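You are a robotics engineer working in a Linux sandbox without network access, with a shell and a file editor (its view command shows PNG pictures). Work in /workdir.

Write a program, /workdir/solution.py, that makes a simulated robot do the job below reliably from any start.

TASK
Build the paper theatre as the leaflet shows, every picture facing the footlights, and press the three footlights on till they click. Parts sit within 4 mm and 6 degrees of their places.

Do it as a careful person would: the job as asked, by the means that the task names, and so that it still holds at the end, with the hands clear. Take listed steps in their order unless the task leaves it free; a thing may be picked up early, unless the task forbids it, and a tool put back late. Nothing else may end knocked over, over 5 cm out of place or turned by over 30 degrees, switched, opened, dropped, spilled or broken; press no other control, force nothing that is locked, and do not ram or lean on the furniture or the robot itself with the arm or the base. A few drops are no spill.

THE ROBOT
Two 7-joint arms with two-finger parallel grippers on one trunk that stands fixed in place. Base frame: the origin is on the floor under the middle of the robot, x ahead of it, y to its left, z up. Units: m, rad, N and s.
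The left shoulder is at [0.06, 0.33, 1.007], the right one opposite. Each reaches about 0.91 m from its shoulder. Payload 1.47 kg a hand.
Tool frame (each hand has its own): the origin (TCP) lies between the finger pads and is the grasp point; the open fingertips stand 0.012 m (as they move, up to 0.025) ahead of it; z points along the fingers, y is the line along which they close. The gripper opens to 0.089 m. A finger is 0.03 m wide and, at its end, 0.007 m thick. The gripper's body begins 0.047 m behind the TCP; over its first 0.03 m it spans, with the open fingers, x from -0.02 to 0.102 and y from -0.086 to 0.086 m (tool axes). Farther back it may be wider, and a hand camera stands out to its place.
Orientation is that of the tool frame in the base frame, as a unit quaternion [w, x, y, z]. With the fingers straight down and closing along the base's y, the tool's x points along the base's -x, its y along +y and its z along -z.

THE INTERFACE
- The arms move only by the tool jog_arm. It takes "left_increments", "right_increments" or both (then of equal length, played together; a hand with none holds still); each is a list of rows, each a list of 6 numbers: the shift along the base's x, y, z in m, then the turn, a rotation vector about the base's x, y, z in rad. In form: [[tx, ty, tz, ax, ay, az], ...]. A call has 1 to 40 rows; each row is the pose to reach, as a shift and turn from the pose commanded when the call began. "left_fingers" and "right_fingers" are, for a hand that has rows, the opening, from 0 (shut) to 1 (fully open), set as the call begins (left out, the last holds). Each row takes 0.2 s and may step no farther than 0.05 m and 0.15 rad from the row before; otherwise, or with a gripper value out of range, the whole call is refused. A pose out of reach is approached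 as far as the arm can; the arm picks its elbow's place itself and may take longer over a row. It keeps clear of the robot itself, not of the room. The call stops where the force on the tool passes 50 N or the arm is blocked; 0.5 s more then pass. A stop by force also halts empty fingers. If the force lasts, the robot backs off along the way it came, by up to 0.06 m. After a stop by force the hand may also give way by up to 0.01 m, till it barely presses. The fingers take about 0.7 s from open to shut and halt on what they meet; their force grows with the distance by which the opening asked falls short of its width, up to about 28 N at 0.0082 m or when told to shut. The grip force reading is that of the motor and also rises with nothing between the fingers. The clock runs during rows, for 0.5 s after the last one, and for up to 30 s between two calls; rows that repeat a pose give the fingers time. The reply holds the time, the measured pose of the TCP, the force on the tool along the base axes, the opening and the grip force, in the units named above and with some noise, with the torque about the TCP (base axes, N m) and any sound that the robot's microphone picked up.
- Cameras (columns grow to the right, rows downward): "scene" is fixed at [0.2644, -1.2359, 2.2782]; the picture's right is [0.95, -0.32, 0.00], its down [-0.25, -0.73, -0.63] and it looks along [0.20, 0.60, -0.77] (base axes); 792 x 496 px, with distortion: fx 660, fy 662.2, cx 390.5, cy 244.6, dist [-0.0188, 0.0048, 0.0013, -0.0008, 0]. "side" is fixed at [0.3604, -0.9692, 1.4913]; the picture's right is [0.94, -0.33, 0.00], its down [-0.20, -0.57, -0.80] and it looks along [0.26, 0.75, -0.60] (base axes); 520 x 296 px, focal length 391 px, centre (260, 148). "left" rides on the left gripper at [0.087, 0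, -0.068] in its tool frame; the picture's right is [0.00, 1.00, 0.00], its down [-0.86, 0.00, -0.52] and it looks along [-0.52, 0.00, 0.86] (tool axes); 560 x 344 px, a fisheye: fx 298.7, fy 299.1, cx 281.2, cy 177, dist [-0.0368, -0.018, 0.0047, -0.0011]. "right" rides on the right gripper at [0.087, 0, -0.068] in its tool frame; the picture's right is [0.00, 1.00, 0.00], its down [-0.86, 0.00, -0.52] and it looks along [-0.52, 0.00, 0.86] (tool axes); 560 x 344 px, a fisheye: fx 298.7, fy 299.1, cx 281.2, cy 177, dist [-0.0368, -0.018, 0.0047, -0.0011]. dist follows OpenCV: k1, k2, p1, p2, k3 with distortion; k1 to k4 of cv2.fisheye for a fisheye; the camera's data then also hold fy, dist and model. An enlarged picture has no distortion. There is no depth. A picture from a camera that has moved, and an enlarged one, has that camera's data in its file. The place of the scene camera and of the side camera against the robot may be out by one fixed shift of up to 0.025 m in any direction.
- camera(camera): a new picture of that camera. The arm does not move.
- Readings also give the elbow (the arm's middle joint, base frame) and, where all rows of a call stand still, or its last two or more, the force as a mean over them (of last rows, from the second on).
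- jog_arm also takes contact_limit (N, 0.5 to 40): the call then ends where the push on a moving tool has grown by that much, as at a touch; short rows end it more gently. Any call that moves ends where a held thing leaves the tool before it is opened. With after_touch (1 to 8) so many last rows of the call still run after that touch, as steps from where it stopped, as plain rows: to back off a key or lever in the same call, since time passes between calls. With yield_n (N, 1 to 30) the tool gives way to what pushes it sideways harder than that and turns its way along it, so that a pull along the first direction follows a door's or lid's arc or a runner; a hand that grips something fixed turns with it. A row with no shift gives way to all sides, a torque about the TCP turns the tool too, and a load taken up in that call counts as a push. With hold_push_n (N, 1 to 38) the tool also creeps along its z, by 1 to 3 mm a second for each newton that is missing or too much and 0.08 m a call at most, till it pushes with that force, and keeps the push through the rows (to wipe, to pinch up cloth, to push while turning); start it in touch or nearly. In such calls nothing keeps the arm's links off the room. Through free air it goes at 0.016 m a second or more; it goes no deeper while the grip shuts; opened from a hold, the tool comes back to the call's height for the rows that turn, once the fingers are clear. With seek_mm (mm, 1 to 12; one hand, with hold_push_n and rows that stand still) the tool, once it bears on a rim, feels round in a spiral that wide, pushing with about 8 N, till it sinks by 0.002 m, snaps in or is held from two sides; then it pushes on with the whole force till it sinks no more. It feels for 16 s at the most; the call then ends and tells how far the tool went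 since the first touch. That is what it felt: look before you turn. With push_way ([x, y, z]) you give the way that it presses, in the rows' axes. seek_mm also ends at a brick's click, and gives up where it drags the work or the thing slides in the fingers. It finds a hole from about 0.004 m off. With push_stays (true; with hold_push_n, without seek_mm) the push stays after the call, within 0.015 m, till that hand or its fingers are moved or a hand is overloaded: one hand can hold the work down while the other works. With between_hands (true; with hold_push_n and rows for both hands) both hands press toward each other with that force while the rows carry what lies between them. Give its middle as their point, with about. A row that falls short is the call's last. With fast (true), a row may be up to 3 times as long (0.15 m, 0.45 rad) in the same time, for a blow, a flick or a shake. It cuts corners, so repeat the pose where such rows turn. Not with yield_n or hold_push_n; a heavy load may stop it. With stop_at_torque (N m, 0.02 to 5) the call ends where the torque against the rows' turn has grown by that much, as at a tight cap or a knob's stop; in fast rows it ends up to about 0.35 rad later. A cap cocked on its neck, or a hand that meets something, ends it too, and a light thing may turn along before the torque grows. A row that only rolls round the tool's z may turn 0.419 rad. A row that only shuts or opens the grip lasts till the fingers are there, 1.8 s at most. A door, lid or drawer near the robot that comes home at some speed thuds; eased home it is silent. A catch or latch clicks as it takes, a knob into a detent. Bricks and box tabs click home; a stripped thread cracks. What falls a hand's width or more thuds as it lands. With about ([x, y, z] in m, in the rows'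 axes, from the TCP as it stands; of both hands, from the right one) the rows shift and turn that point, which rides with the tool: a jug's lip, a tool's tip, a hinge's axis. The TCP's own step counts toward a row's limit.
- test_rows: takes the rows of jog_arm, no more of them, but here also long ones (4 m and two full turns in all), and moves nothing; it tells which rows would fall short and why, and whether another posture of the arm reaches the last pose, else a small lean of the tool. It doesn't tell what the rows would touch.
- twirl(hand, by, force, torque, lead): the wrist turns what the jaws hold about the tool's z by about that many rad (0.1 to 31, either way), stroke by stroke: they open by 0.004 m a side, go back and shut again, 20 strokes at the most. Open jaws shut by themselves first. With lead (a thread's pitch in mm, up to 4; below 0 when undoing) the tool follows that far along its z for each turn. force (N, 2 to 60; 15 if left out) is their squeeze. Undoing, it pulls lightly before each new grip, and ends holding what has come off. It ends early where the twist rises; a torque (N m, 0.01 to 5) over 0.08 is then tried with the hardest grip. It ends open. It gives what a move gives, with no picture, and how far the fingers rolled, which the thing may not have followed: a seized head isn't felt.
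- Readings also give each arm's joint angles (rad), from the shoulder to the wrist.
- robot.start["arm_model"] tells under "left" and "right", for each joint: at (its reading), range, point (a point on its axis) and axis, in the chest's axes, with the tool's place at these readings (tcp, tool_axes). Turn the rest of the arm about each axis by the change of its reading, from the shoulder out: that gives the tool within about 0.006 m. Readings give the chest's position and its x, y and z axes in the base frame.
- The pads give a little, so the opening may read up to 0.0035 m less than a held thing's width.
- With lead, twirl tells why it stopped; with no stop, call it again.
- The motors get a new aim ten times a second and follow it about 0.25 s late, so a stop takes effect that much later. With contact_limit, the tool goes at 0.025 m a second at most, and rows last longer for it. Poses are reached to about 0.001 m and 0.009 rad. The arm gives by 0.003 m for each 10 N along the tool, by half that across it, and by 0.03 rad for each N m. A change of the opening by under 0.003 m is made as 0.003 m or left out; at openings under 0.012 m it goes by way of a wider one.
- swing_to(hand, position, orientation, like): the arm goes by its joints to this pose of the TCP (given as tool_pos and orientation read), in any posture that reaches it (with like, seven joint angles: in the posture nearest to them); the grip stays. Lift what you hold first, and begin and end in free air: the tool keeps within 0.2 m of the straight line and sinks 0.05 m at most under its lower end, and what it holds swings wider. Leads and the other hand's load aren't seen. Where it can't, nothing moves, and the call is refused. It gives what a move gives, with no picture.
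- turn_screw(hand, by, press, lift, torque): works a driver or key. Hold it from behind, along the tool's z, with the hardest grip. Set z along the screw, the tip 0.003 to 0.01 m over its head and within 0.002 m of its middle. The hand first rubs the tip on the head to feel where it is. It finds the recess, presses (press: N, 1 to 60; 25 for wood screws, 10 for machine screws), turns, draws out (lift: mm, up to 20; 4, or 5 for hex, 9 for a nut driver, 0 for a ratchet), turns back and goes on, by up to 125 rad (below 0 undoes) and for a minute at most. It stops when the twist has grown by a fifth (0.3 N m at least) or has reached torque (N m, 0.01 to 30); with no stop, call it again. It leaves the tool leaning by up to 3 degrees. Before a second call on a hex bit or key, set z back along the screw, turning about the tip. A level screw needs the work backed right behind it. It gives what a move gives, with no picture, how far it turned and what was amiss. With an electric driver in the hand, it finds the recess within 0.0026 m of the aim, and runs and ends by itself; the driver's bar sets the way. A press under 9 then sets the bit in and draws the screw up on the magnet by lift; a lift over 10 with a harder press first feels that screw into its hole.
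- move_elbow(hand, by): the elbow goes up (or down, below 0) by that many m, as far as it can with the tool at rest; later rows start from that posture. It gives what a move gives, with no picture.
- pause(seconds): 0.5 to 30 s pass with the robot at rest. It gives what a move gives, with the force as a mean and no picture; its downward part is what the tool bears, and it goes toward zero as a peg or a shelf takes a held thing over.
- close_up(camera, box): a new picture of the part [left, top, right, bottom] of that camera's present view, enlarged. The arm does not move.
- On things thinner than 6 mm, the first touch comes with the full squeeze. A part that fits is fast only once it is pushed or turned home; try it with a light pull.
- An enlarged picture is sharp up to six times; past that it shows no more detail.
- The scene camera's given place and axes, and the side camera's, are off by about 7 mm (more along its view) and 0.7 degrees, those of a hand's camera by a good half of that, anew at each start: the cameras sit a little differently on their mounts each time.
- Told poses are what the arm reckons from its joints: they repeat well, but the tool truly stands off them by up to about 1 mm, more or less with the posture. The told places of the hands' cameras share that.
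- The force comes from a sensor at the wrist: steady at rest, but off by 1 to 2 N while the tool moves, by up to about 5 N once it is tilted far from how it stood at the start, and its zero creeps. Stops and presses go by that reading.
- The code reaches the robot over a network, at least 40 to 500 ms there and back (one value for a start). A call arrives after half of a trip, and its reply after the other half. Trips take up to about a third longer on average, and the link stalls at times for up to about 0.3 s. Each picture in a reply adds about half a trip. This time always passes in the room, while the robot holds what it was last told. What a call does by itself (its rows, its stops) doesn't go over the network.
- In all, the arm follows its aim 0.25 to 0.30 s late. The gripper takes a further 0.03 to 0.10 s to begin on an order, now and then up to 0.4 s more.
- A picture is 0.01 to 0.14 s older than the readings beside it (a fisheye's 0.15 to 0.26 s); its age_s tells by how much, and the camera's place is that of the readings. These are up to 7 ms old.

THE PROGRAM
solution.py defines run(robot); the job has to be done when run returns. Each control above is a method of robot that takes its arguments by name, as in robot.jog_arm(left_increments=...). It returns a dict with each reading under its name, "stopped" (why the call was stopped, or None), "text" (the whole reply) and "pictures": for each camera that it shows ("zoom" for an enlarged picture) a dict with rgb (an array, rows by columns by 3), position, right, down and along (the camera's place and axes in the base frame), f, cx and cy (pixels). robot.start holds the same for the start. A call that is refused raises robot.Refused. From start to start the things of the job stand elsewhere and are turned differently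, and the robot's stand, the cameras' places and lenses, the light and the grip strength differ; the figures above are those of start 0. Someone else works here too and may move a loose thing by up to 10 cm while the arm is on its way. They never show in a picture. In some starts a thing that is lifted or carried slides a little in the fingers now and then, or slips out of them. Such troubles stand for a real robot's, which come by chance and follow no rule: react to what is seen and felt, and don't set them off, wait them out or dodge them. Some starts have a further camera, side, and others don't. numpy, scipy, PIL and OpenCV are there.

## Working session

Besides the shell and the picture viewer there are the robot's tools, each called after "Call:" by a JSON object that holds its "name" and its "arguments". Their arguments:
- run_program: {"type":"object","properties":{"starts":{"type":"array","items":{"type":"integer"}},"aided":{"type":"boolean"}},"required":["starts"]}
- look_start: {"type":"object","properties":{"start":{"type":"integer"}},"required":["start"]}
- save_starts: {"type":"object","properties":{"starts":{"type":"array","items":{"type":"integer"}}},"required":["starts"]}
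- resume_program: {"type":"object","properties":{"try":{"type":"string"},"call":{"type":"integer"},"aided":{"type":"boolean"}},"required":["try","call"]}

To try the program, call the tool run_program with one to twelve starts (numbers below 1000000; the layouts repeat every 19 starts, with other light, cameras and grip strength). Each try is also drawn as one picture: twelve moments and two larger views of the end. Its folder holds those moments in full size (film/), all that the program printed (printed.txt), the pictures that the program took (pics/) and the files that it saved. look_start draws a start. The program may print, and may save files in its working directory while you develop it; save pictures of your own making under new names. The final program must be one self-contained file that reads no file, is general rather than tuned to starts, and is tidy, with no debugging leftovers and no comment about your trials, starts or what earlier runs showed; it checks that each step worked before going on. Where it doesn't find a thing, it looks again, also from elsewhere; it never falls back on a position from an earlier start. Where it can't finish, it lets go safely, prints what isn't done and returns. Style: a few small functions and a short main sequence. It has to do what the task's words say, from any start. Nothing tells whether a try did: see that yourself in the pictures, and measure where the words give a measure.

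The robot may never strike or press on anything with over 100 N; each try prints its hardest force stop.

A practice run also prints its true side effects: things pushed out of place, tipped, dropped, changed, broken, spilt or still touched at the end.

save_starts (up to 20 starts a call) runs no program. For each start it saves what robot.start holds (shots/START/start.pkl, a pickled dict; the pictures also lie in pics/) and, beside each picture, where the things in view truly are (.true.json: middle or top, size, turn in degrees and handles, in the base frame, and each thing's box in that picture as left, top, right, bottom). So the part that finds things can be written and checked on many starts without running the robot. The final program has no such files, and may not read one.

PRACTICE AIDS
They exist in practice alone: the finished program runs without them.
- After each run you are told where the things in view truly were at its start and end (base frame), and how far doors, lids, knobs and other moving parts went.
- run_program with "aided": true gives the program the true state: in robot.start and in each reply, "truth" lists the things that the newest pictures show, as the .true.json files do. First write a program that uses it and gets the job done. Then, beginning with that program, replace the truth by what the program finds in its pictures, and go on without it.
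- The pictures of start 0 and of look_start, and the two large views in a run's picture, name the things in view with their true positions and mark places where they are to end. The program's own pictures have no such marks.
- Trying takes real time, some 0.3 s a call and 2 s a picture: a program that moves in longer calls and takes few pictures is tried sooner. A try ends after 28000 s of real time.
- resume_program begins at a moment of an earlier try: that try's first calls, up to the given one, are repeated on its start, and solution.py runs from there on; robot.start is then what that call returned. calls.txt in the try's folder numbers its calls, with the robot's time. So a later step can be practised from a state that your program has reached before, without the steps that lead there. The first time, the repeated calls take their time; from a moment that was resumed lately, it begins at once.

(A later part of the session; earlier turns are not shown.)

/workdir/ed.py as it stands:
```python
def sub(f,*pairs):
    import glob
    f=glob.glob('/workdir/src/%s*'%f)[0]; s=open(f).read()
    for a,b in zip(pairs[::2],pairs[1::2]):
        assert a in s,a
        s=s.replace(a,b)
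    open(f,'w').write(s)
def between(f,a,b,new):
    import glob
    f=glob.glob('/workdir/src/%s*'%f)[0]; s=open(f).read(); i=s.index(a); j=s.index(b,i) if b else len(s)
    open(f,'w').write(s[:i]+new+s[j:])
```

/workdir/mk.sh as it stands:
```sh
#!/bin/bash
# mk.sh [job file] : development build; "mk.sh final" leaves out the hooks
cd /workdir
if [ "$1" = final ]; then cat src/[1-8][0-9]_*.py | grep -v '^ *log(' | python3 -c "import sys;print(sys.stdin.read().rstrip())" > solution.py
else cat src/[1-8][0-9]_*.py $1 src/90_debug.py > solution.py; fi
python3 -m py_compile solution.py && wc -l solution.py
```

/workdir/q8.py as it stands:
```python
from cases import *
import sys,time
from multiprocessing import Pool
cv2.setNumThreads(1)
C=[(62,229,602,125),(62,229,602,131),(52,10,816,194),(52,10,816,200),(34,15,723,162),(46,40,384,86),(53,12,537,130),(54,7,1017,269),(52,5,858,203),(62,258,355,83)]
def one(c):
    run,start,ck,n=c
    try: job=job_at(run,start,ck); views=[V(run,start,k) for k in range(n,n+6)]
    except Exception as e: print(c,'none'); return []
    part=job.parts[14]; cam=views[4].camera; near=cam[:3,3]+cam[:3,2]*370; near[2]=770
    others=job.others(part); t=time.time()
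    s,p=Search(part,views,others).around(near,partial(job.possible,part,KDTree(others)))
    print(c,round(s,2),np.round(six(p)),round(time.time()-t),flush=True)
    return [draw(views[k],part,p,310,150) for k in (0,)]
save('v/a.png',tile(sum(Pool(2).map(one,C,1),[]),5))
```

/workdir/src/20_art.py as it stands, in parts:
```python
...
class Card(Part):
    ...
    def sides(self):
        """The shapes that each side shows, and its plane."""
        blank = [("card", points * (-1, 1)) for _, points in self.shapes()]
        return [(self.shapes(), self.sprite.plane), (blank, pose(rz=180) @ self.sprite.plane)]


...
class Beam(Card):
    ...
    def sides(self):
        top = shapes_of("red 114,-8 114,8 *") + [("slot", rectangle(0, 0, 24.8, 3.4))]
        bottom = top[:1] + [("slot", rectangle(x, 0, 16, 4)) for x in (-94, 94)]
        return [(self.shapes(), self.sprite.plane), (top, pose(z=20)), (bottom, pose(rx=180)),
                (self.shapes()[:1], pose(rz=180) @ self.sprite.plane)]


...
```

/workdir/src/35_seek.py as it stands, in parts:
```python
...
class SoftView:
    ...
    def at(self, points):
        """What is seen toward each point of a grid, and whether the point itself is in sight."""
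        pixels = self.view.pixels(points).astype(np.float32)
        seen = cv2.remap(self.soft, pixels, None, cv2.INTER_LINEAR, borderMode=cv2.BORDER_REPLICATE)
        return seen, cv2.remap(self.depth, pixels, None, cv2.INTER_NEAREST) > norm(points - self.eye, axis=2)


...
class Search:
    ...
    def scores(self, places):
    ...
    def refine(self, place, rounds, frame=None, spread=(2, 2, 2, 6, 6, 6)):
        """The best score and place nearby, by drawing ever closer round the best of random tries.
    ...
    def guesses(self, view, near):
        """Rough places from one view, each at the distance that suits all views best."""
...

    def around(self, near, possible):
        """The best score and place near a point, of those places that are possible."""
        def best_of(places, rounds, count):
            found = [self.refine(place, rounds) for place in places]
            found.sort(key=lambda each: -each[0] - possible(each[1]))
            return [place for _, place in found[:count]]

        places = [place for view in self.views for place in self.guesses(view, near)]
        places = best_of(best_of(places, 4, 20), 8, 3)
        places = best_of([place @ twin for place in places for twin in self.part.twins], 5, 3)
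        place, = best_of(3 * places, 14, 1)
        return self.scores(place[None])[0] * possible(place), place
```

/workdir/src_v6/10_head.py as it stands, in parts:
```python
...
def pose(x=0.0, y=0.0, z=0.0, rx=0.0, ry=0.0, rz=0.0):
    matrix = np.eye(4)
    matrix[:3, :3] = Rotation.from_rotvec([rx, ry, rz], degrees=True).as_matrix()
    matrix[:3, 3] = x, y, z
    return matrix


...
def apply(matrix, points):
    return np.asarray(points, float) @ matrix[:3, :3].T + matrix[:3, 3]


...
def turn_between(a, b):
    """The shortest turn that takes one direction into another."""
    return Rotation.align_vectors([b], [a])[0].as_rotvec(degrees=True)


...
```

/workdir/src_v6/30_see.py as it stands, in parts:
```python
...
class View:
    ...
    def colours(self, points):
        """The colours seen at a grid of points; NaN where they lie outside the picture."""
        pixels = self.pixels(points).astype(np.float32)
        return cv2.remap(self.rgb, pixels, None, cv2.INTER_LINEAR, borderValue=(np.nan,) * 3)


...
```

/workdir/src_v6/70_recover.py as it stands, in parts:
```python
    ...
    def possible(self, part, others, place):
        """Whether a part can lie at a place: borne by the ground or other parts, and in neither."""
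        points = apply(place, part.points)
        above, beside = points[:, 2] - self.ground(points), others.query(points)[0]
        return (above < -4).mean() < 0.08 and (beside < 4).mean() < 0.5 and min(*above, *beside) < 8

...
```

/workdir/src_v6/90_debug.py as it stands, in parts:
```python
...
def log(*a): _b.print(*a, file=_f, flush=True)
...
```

```bash
cd /workdir && cat src/70_recover.py
```

```text
    # parts that have slipped

    def ground(self, points):
        """The height of the board or of the table under each point."""
        heights = np.full(len(points), self.stage.place[2, 3] - 30.3)
        for board in (self.stage, *self.racks.values()):
            over = (np.abs(apply(inv(board.place), points)[:, :2]) < board.size / 2).all(1)
            heights[over] = board.place[2, 3]
        return heights

    def others(self, part):
        return np.vstack([apply(other.place, other.points) for other in self.parts if other is not part])

    def obstacles(self, part):
        """Points of all that stands round a part and of the ground, in the part's frame."""
        points = apply(part.place, part.middle) + np.mgrid[-180:181:3, -180:181:3, :1].reshape(3, -1).T
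        points[:, 2] = self.ground(points) - 1.5
        return apply(inv(part.place), np.vstack([points, self.others(part)]))

    def at_rest(self, part, place):
        """Pictures tell little of the slope of a part that lies about level. So it is tipped, on the
        ground that bears it, till its middle is lowest."""
        middle, points = apply(place, part.middle), apply(place, part.points)
        above = points[:, 2] - self.ground(points)
        x, y, _ = (points - middle)[above > -8].T
        lift, *turn = linprog((1, 0, 0), np.c_[0 * x - 1, -y, x], above[above > -8],
                              bounds=[(-9, 9), (-0.3, 0.3), (-0.3, 0.3)]).x
        rested = pose(z=lift) @ turned(place, middle, np.degrees(turn))
        return rested if abs(place[2, 1]) > 0.92 and abs(lift) < 3 else place

    def possible(self, part, others, place):
        """Whether a part can lie at a place: borne by the ground or other parts, and in neither."""
        points = apply(place, part.points)
        above, beside = points[:, 2] - self.ground(points), others.query(points)[0]
        return (above < -4).mean() < 0.08 and (beside < 4).mean() < 0.5 and min(*above, *beside) < 8

    def stands_in_rack(self, card):
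        """Whether a card stands in its slot of the rack; views from two sides have to agree on it."""
        hand, home, places = self.hands[card.hand], card.board.place @ card.home, []
        for heading, slant in ((35, 48), (5, 56)):
            hand.aim(apply(home, card.middle), 370, heading, slant, gap=89)
            hand.rest()
            view = hand.look(np.vstack([apply(home, card.points + (k, 0, k)) for k in (-20, 20)]))
            score, seen = locate(view, card.sprite, home, 14, 16, card.sprite.grid()[..., 2] > 4)
            log('NOTE stands', round(score, 2), r6(inv(home) @ seen))
            places.append(seen)
            if score < 0.5 or max(apart(seen, places[0], card.middle)) > 4.5:
                return False
        card.lay(home if max(apart(seen, home, card.middle)) < 3.5 else seen)
        return True

    def survey(self, hand, near):
        views = []
        for heading, slant in SURVEY:
            with suppress(Trouble):
                hand.aim(near, 370, heading, slant, gap=89)
            hand.rest()
            views.append(hand.look(near + box((-130, 130), (-150, 150), (0, 30))))
        hand.park()
        return views

    def seek(self, part):
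        """Find a lost card: near where it last was, else on or round its rack or the stage."""
        others, stage, found = self.others(part), self.stage.place, []
        seat = stage @ pose(*part.slot)
        last = seat if apart(part.place, seat)[0] < 20 else at_height(part.place, stage[2, 3])
        for place in (last, self.racks[part.hand].place, stage, stage @ pose(y=150)):
            near = place[:3, 3]
            search = Search(part, self.survey(self.hands[part.hand], near), others)
            found.append(search.around(near, partial(self.possible, part, KDTree(others))))
            log('NOTE seek', round(found[-1][0], 2), [v.view.id for v in search.views], np.round(r6(found[-1][1])))
            if found[-1][0] > part.sure:
                break
        score, place = max(found, key=lambda each: each[0])
        if score < 0.7 * part.sure:
            raise Trouble(f"the {part.name} was not found")
        part.lay(self.at_rest(part, place))

    def draw_clear(self, card):
        """Draw a card that lies about level to the nearest place where it lies flat with room for the
        fingers all round, and find it again. False if it has that room, or cannot be given it."""
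        hand, points, others = self.hands[card.hand], apply(card.place, card.points), self.others(card)
        foot = pose(*points[points[:, 2] < points[:, 2].min() + 6].mean(0), rz=-90)
        room = np.array([apply(pose(rz=turn), (25, 0, 0)) for turn in range(0, 360, 45)])
        nearest = KDTree(others[:, :2])

        def will_do(shift):
            way = np.vstack([points + shift * share for share in (0.3, 0.6)])
            tools = [hand.within_reach(place, from_above(hand.name)) for place in (foot, pose(*shift) @ foot)]
            return (self.ground(np.vstack(points + shift + room[:, None])).max() < foot[2, 3]
                    and self.ground(apply(card.place, card.middle) + shift + room / 2).min() > foot[2, 3] - 9
                    and (self.ground(way) < way[:, 2] + 4).all()
                    and nearest.query((points + shift)[:, :2])[0].min() > 15
                    and all(overlap(tool, 0, others).max() < 0 for tool in tools))

        shifts = sorted(box(range(-60, 61, 6), range(-60, 61, 6), [0]), key=norm)
        shift = next(filter(will_do, shifts), shifts[0])
        if abs(card.place[2, 1]) < 0.85 or not shift.any():
            return False
        log('NOTE drag', shift)
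        self.drag(hand, foot, shift, push=7)
        card.lay(pose(*shift) @ card.place)
        self.seek(card)
        return True

    def ways_to_take(self, hand, part):
        """The grips by which a hand can take a part from where it lies. Best are those from above,
        with the hand's camera not turned to its shoulder, and on edges not tried before. Where the
        arm is too short, a grip on the faces may lean a little."""
        place, others, grips = part.place, KDTree(self.others(part)), []
        for flaw, grip, width in all_grips(part):
            tool = place @ grip
            excess = max(0, hand.excess(tool))
            if tool[2, 2] < -0.3 and excess <= (55 if width < 5 else 0):
                tool = hand.within_reach(tool @ pose(z=FINGERTIP), pose(z=-FINGERTIP))
                facing = tool[:3, 0] @ unit(hand.shoulder - tool[:3, 3])
                flaw += 30 * norm(tool[:2, 2]) + 60 * max(0, facing - 0.3) + excess
                if not part.is_solid(width):
                    flaw += 30 * sum(abs(grip[:3, 1] @ each[:3, 1]) > 0.98 for each in part.tried)
                grips.append((flaw, inv(place) @ tool, width))
        for grip, width in free_grips(grips, self.obstacles(part)):
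            if others.query(np.linspace(hand.wrist(place @ grip), hand.shoulder))[0].min() > ARM_RADIUS:
                yield grip, width

    def take(self, hand, part):
        """Take a part from where it lies and lift it; False if this hand cannot get at it."""
        for grip, width in islice(self.ways_to_take(hand, part), 12):
            tool = part.place @ grip
            before = tool @ pose(z=-22)
            with suppress(Trouble):
                hand.swing(self.high(before, 90))
                if hand.reaches([self.high(before), before, tool]):
                    break
        else:
            hand.park()
            return False
        log('NOTE take', hand.name, np.round(r6(grip)), round(width), 'down', tool[2, 2].round(2))
        part.tried += (grip,)
        hand.move([self.high(before, 25)], pose(), gap=width + ROOM)
        if not hand.move([before], pose(), contact_limit=6):
            raise Trouble(f"the hand met something on its way to the {part.name}")
        hand.move([tool @ pose(z=1 if part.is_solid(width) else 6)], pose(), step=1.5, contact_limit=3)
        hand.shut(part, part.place, width)
        hand.move([pose(z=22) @ hand.tool], pose(), step=5)
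        hand.move([self.high(hand.tool, 40 + part.height)], pose(), step=25)
        return True

    def take_up(self, card):
        """Take a card up with either hand. It is given room first if it cannot be had otherwise."""
        own = self.hands[card.hand]
        if card.tried:
            self.draw_clear(card)
        for _ in range(2):
            if self.take(own, card) or self.take(self.other(own), card):
                return
            if not self.draw_clear(card):
                break
        raise Trouble(f"no hand can get at the {card.name}")

    def meet(self, giver, wanted):
        """Hold a part out in mid-air, turned to suit both arms, with the other hand before its grip."""
        taker = self.other(giver)
        turns = Rotation.random(3000, random_state=0).as_rotvec(degrees=True)
        places, comfort = poses(np.c_[0 * turns, turns]), 0
        for hand, grip in ((giver, giver.grip), (taker, wanted)):
            axes = (places @ grip)[:, :3]
            comfort += axes[..., 2] @ (0.9, -1.6 * hand.side, -1) + axes[..., 0] @ (0.5, 0, 0.2)
        middle = self.stage.place[0, 3] + 30, 0, self.high(pose(), 180)[2, 3]
        for place in places[np.argsort(-comfort)[:60:6]]:
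            place = pose(*middle - apply(place, wanted[:3, 3])) @ place
            with suppress(Trouble):
                giver.swing(place @ giver.grip)
                taker.swing(place @ wanted @ pose(z=-120))
                log('NOTE over', taker.name, np.round(r6(wanted)), 'z', giver.tool[:3, 2].round(1), taker.tool[:3, 2].round(1))
                return
        raise Trouble("the hands cannot meet")

    def see_turned(self, hand, card):
        """Correct the grip on a card that is held by its edges, and so may have turned in the fingers."""
        pivot = hand.grip @ pose(z=fingertip(hand.gap) - 1.5)
        search = Search(card, [hand.look()], hand_points(hand.tool, hand.gap))
        score, place = search.refine(hand.tool @ inv(hand.grip), 8, pivot, (1.5, 0.5, 0.5, 0.5, 2, 4))
        log('NOTE pivot', search.views[0].view.id, round(score, 2), r6(inv(hand.tool @ inv(hand.grip) @ pivot) @ place @ pivot))
        if score > 0.25:
            hand.grip = inv(place) @ hand.tool

    def hand_over(self, card):
        giver, taker = card.holder, self.other(card.holder)
        if not card.is_solid(giver.gap):
            self.see_turned(giver, card)
        wanted, gap = next_grip(card)
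        self.meet(giver, wanted)
        if not giver.holds():
            raise Trouble(f"the {card.name} is no longer in the fingers")
        place = giver.tool @ inv(giver.grip)
        taker.move([place @ wanted @ pose(z=-40)], pose(), gap=gap)
        taker.move([place @ wanted], pose(), step=4, contact_limit=5)
        log('NOTE met', r6(inv(place @ wanted) @ taker.tool)[:3], gap)
        taker.shut(card, place, card.width)
        giver.fingers(giver.gap + ROOM)
        giver.move([giver.tool @ pose(z=-110)], pose(), step=20)
        giver.park()

    def take_stock(self, part):
        """After a trouble, note where the part last was, and see where the boards are."""
        own, rack, holder = self.hands[part.hand], self.racks[part.hand], part.holder
        if holder is not None and not holder.holds():
            part.lay(holder.tool @ inv(holder.grip))
            if holder.gap > 5:  # it may still hang loose between the fingers
                holder.move([pose(z=60) @ holder.tool], pose())
                holder.fingers(min(holder.gap + 45, 89))
        self.hands_up()
        if part.holder is None:
            self.find(own, rack, rack.place[:3, 3])
        free = self.other(own) if part.holder is own else own
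        for _ in range(3):
            free.aim(self.stage.place[:3, 3], 350, 15, 35, gap=89)
            if self.still_there(free, self.stage, 11):
                return free.park()
        raise Trouble("the stage was not found")

    def retrieve(self, card):
        """Get a card, from wherever it is, into its own hand by its own grip."""
        own, seat = self.hands[card.hand], self.stage.place @ pose(*card.slot)
        if card.holder is None:
            if apart(card.place, seat)[0] < 20:
                self.watch(own)
                with suppress(Trouble):
                    return self.check_seated(card, own)
            if card.home is not None and self.stands_in_rack(card):
                return self.pick(card)
            self.seek(card)
            if max(apart(card.place, seat, card.middle)) < 3:
                return self.seat(card, card.place)
            self.take_up(card)
        for _ in range(6):
            if card.well_held():
                own.swing(self.high(self.stage.place @ pose(-140 * own.side), 70) @ card.grip)
                return self.watch(self.other(own))
            self.hand_over(card)
        raise Trouble(f"the {card.name} could not be taken by its top")

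    def yellow_spots(self, hand, near, others):
        """The yellowest spots on the ground round a point, apart from the other parts."""
        hand.aim(near, 370, 20, 10, gap=89)
        spots = near + np.mgrid[-130:130:2, -130:130:2, :1].reshape(3, -1).T
        spots[:, 2] = self.ground(spots)
        seen, shown = SoftView(hand.look(spots), others).at(spots.reshape(130, 130, 3) + (0, 0, 5))
        yellow = cv2.morphologyEx(np.maximum(seen[..., 1], 0.25), cv2.MORPH_TOPHAT, np.ones((11, 11)))
        yellow = cv2.GaussianBlur(shown * yellow ** 2, (0, 0), 3).ravel()
        yellow[KDTree(others).query(spots)[0] < 10] = 0
        while yellow.max() > 0.001:
            spot = spots[yellow.argmax()]
            yellow[norm(spots - spot, axis=1) < 25] = 0
            yield spot

    def seek_light(self, light):
        """Find a footlight that stands near where it last was, or else near its pin."""
        hand = self.hands[light.hand]
        for place in (light.place, self.stage.place @ pose(*light.slot)):
            near = at_height(place, light.board.place[2, 3])[:3, 3]
            for spot in islice(self.yellow_spots(hand, near, self.others(light)), 4):
                hand.aim(spot, 370, 20, 0)
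                hand.rest()
                seen = self.see_brass(light.sprite, pose(*spot, rz=yaw(self.stage.place)), 15)
                if seen is not None:
                    return light.lay(at_height(seen, self.ground([seen[:3, 3]])[0]))
        raise Trouble(f"the {light.name} was not found standing")

    def retrieve_light(self, light):
        """Get a footlight, from wherever it stands, into the hand by way of its place on the rack."""
        hand, home = self.hands[light.hand], light.board.place @ light.home
        if light.holder is None:
            self.seek_light(light)
            if apart(light.place, self.stage.place @ pose(*light.slot))[0] < 3:
                return self.seat(light, light.place)
            if apart(light.place, home)[0] > 10 and not self.take(hand, light):
                raise Trouble(f"the hand cannot get at the {light.name}")
        if light.holder is hand:
            self.take_back(light, [self.high(home, 30)])
        self.pick_light(light)
```

```bash
cd /workdir && diff src_v6/35_seek.py src/35_seek.py; diff src_v6/20_art.py src/20_art.py; cat ed.py; cat cases.py
```

```text
75,77c75,77
<                 twins = [pose(rz=axis) @ pose(rx=angle) @ pose(rz=spin) for angle in (tilt, -tilt)]
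<                 corner = apply(twins[0] @ inv(self.frame), self.grid[0, 0])[:2]
<                 warp = np.c_[twins[0][:2, :2], corner / CELL + size // 2], (size, size)
---
>                 pair = [pose(rz=axis) @ pose(rx=angle) @ pose(rz=spin) for angle in (tilt, -tilt)]
>                 corner = apply(pair[0] @ inv(self.frame), self.grid[0, 0])[:2]
>                 warp = np.c_[pair[0][:2, :2], corner / CELL + size // 2], (size, size)
86c86
<                 yield score, there[:3, 3], [there @ twin @ inv(self.frame) for twin in twins]
---
>                 yield score, there[:3, 3], [there @ turn @ inv(self.frame) for turn in pair]
127c127
<             for _, spot, twins in sorted(side.sightings(view, near), key=lambda each: -each[0]):
---
>             for _, spot, pair in sorted(side.sightings(view, near), key=lambda each: -each[0]):
132c132
<                     for place in twins:
---
>                     for place in pair:
144c144,145
<         place, = best_of([place @ pose(k * self.part.period) for place in places for k in (-1, 0, 1)], 14, 1)
---
>         places = best_of([place @ twin for place in places for twin in self.part.twins], 5, 3)
>         place, = best_of(3 * places, 14, 1)
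144a145
>     twins = [pose()]  # the poses in which it looks about the same
176a178,179
>     twins = [pose(11.3 * k, 0, 10, rx=roll) @ pose(ry=flip) @ pose(z=-10)
>              for k, roll, flip in product(range(-2, 3), range(0, 360, 90), (0, 180))]
def sub(f,*pairs):
    import glob
    f=glob.glob('/workdir/src/%s*'%f)[0]; s=open(f).read()
    for a,b in zip(pairs[::2],pairs[1::2]):
        assert a in s,a
        s=s.replace(a,b)
    open(f,'w').write(s)
def between(f,a,b,new):
    import glob
    f=glob.glob('/workdir/src/%s*'%f)[0]; s=open(f).read(); i=s.index(a); j=s.index(b,i) if b else len(s)
    open(f,'w').write(s[:i]+new+s[j:])
from dev import *
from sol import *
import re,os
NM={'backdrop':'night sky','left pillar':'left curtain','right pillar':'right curtain','crest':'star','left oak':'left oak','right oak':'right oak'}
class Fake:
    Refused=KeyError
    def __init__(s,n): s.start=pickle.load(open(f'/workdir/shots/{n%19}/start.pkl','rb'))
def job_at(run,start,call):
    job=Job(Fake(start)); fs={int(f.split('ck')[-1][:-4]):f for f in glob.glob(f'/workdir/runs/{run:03d}_start{start}/ck*.pkl')}
    d=pickle.load(open(fs[max(k for k in fs if k<=call)],'rb')); boards=[job.stage,*job.racks.values(),job.beam]
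    job.clear=d['clear']
    for b,(b.place,b.holes) in zip(boards,d['boards']): pass
    for p,(k,p.spot,p.tilt) in zip(job.parts,d['spots']): p.board=boards[k]
    return job
def listing(runs):
    out=[]
    for d in drops(32): out.append(dict(run=32,start=d['start'],name=d['name'],views=d['views'],near=d['c'],d=d))
    for run in runs:
        for f in sorted(glob.glob(f'/workdir/runs/{run:03d}_*/log.txt')):
            start=int(f.split('start')[1].split('/')[0]); drop=None
            for l in open(f):
                if l.startswith('====='): name=' '.join(l.split()[1:-1])
                if l.startswith('NOTE drop'): drop=int(l.split()[2]),[float(x) for x in l.split('[')[1].strip(']\n').split()]
                if l.startswith('NOTE seek') and drop:
                    out.append(dict(run=run,start=start,name=name,views=eval(re.search(r'\[.*?\]',l)[0]),call=drop[0],at=drop[1])); drop=None
    return out
def case(c):
    if 'd' in c:
        d=c['d']; job=Job(Fake(c['start'])); job.stage.place=d['stage']
        for k in job.racks: job.racks[k].place=d['racks'][k]
        for p in job.parts:
            if p.name in d['lost']: p.spot=pose(z=-700)
            elif p.name not in d['todo']: p.board,p.spot=job.stage,pose(*p.slot)
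            elif type(p) in (Card,S.Backdrop): p.spot=pose(*d['todo'][p.name])
        near=c['near'].copy()
    else:
        job=job_at(c['run'],c['start'],c['call']); near=apply(job.stage.place,c['at'])
    near[2]=job.stage.place[2,3]
    part=[p for p in job.parts if p.name==c['name']][0]; views=[V(c['run'],c['start'],n) for n in c['views']]
    m=(part.sprite.low+part.sprite.high)/2; part.mid=np.array([m[0],0,m[1]])
    n=NM.get(c['name'],c['name'].split()[-1]); T=[np.array(x['centre'])*1000 for v in views for x in v.d['truth'] or [] if x['name'].startswith(n)]
    twins=[apply(p.place,part.mid) for p in job.parts if p is not part and p.name.split()[-1]==n]
    T=[t for t in T if all(norm(t-w)>12 for w in twins)]
    return job,part,views,near,(min(T,key=lambda t:norm(t-near)) if T else None)
def draw(v,card,p,size=200,span=70):
    im=v.picture['rgb'].copy()
    y=card.width/2*np.sign(apply(inv(p),v.camera[:3,3])[1])
    c=v.pixels(apply(p,card.middle)); k=size/(2*span*1.6)
    im=cv2.warpAffine(im,np.array([[k,0,size/2-k*c[0]],[0,k,size/2-k*c[1]]]),(size,size))
    for _,q in card.shapes()[:2]:
        px=(v.pixels(apply(p,np.c_[q[:,0],0*q[:,0]+y,q[:,1]]))-c)*k+size/2
        cv2.polylines(im,[(px*16).astype(np.int32)],True,(0,255,255),1,cv2.LINE_AA,4)
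    return im
```

```bash
cd /workdir && cp -r src src_v7 && cat > e1.py <<'E'
from ed import *
sub('20','''    twins = [pose()]  # the poses in which it looks about the same
''','','''    twins = [pose(11.3 * k, 0, 10, rx=roll) @ pose(ry=flip) @ pose(z=-10)
             for k, roll, flip in product(range(-2, 3), range(0, 360, 90), (0, 180))]
''','')
between('35','    def around(self',None,'''    def beam_guesses(self, near):
        """Rough places of the beam, each way round, along the spots that look red from all sides."""
        grid = near + np.mgrid[-200:200:4, -200:200:4, -26:90:4].reshape(3, 100, -1).T
        redness = [np.log(each.view.colours(grid) + 20) @ (1, -1.3, 0.3) for each in self.views]
        redness = np.where([view.at(grid)[1] for view in self.views], redness, np.nan)
        redness = np.nan_to_num(redness, nan=0.3).clip(0, 0.5).mean(0)
        spots = grid.reshape(-1, 3)[np.argsort(-redness.ravel())[:1200]]
        along, middle = cv2.fitLine(np.float32(spots), cv2.DIST_L1, 0, 0.01, 0.01).reshape(2, 3)
        line = pose(*middle, *turn_between((1, 0, 0), along))
        x, y, z = apply(inv(line), spots).T
        shifts = np.percentile(x[np.hypot(y, z) < 18], (2, 98)).mean() + np.arange(-15, 16, 7.5)
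        return [line @ pose(shift, rx=roll) @ pose(ry=flip) @ pose(z=-self.part.height / 2)
                for shift, roll, flip in product(shifts, range(0, 360, 45), (0, 180))]

    def around(self, near, possible):
        """The best score and place near a point, of those places that are possible."""
        def best_of(places, rounds, count):
            found = [self.refine(place, rounds) for place in places]
            found.sort(key=lambda each: -each[0] - possible(each[1]))
            return [place for _, place in found[:count]]

        if isinstance(self.part, Beam):
            places = self.beam_guesses(near)
        else:
            places = [place for view in self.views for place in self.guesses(view, near)]
        place, = best_of(3 * best_of(best_of(places, 4, 20), 8, 3), 14, 1)
        return self.scores(place[None])[0] * possible(place), place


''')
E
python3 e1.py && tail -5 src/35_seek.py | cat -A | cut -c1-80 && ./mk.sh && sed -i 's/(62,229,602,131),/(62,229,602,137),/; s/(46,40,384,86),/(54,13,612,134),/' q8.py && time OMP_NUM_THREADS=1 timeout 560 python3 q8.py
```

```text
            places = [place for view in self.views for place in self.guesses(vie
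        place, = best_of(3 * best_of(best_of(places, 4, 20), 8, 3), 14, 1)$
        return self.scores(place[None])[0] * possible(place), place$
$
$
1802 solution.py
(62, 229, 602, 137) 0.0 [ 613. -186.  757.  -16.  -89.  121.] 43
(62, 229, 602, 125) 0.45 [ 697. -397.  767.  -62.  -72.   78.] 44
(52, 10, 816, 194) 0.36 [ 735. -499.  767.  -77.  -54.   54.] 41
(52, 10, 816, 200) 0.35 [ 734. -498.  768.  -78.  -54.   54.] 42
(34, 15, 723, 162) 0.45 [ 603. -167.  768.   -5.    6.  -92.] 41
(54, 13, 612, 134) 0.54 [ 591. -495.  758.   -4.    4.  -91.] 41
(53, 12, 537, 130) 0.45 [ 707. -355.  758.   -2.    3.  -90.] 43
(54, 7, 1017, 269) 0.45 [ 654. -229.  784. -117. -127.    4.] 44
(52, 5, 858, 203) 0.48 [ 567. -101.  769.    0.    1.  -83.] 44
(62, 258, 355, 83) 0.56 [ 723. -341.  758.    2.   -3.  -93.] 43
real	3m35.376s
user	6m58.404s
sys	0m0.516s
```

View /workdir/v/a.png

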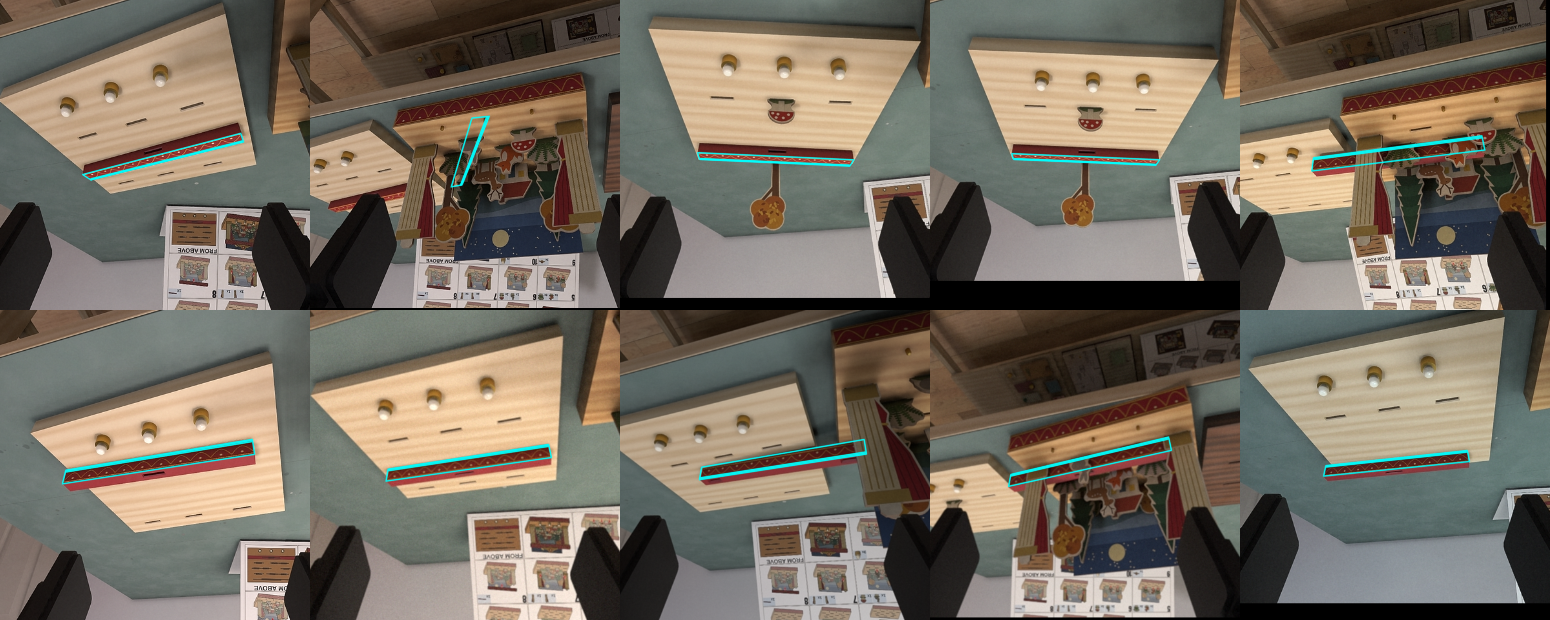

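```bash
cd /workdir && ./mk.sh final && python3 lint.py; awk 'length>110' solution.py; grep -n "log(\|print(\|open(\|pickle\|truth" solution.py; cp solution.py final_b.py; md5sum solution.py; python3 -m pyflakes solution.py 2>&1 | head; python3 -m pycodestyle --max-line-length=110 solution.py 2>&1 | head -5
```

```text
1693 solution.py
unused top []
long unpack 35
long solve_mount 26
long swivel 28
attrs set, never read set()
367:    red, green, blue = np.log(np.moveaxis(rgb, -1, 0) + 20)
470:    rise = np.hypot(*np.gradient(np.log(rgb + 20), axis=(0, 1))).max(2)
600:        redness = [np.log(each.view.colours(grid) + 20) @ (1, -1.3, 0.3) for each in self.views]
1662:                print(f"Trouble with the {part.name}: {trouble}")
1688:        print("The theatre is built and its footlights are on.")
1691:        print(f"Gave up: {trouble}. Not put in: {missing or 'none'}.")
0e0459cabde4cb8475e220308df365bc  solution.py
python3.13: No module named pyflakes
python3.13: No module named pycodestyle
```

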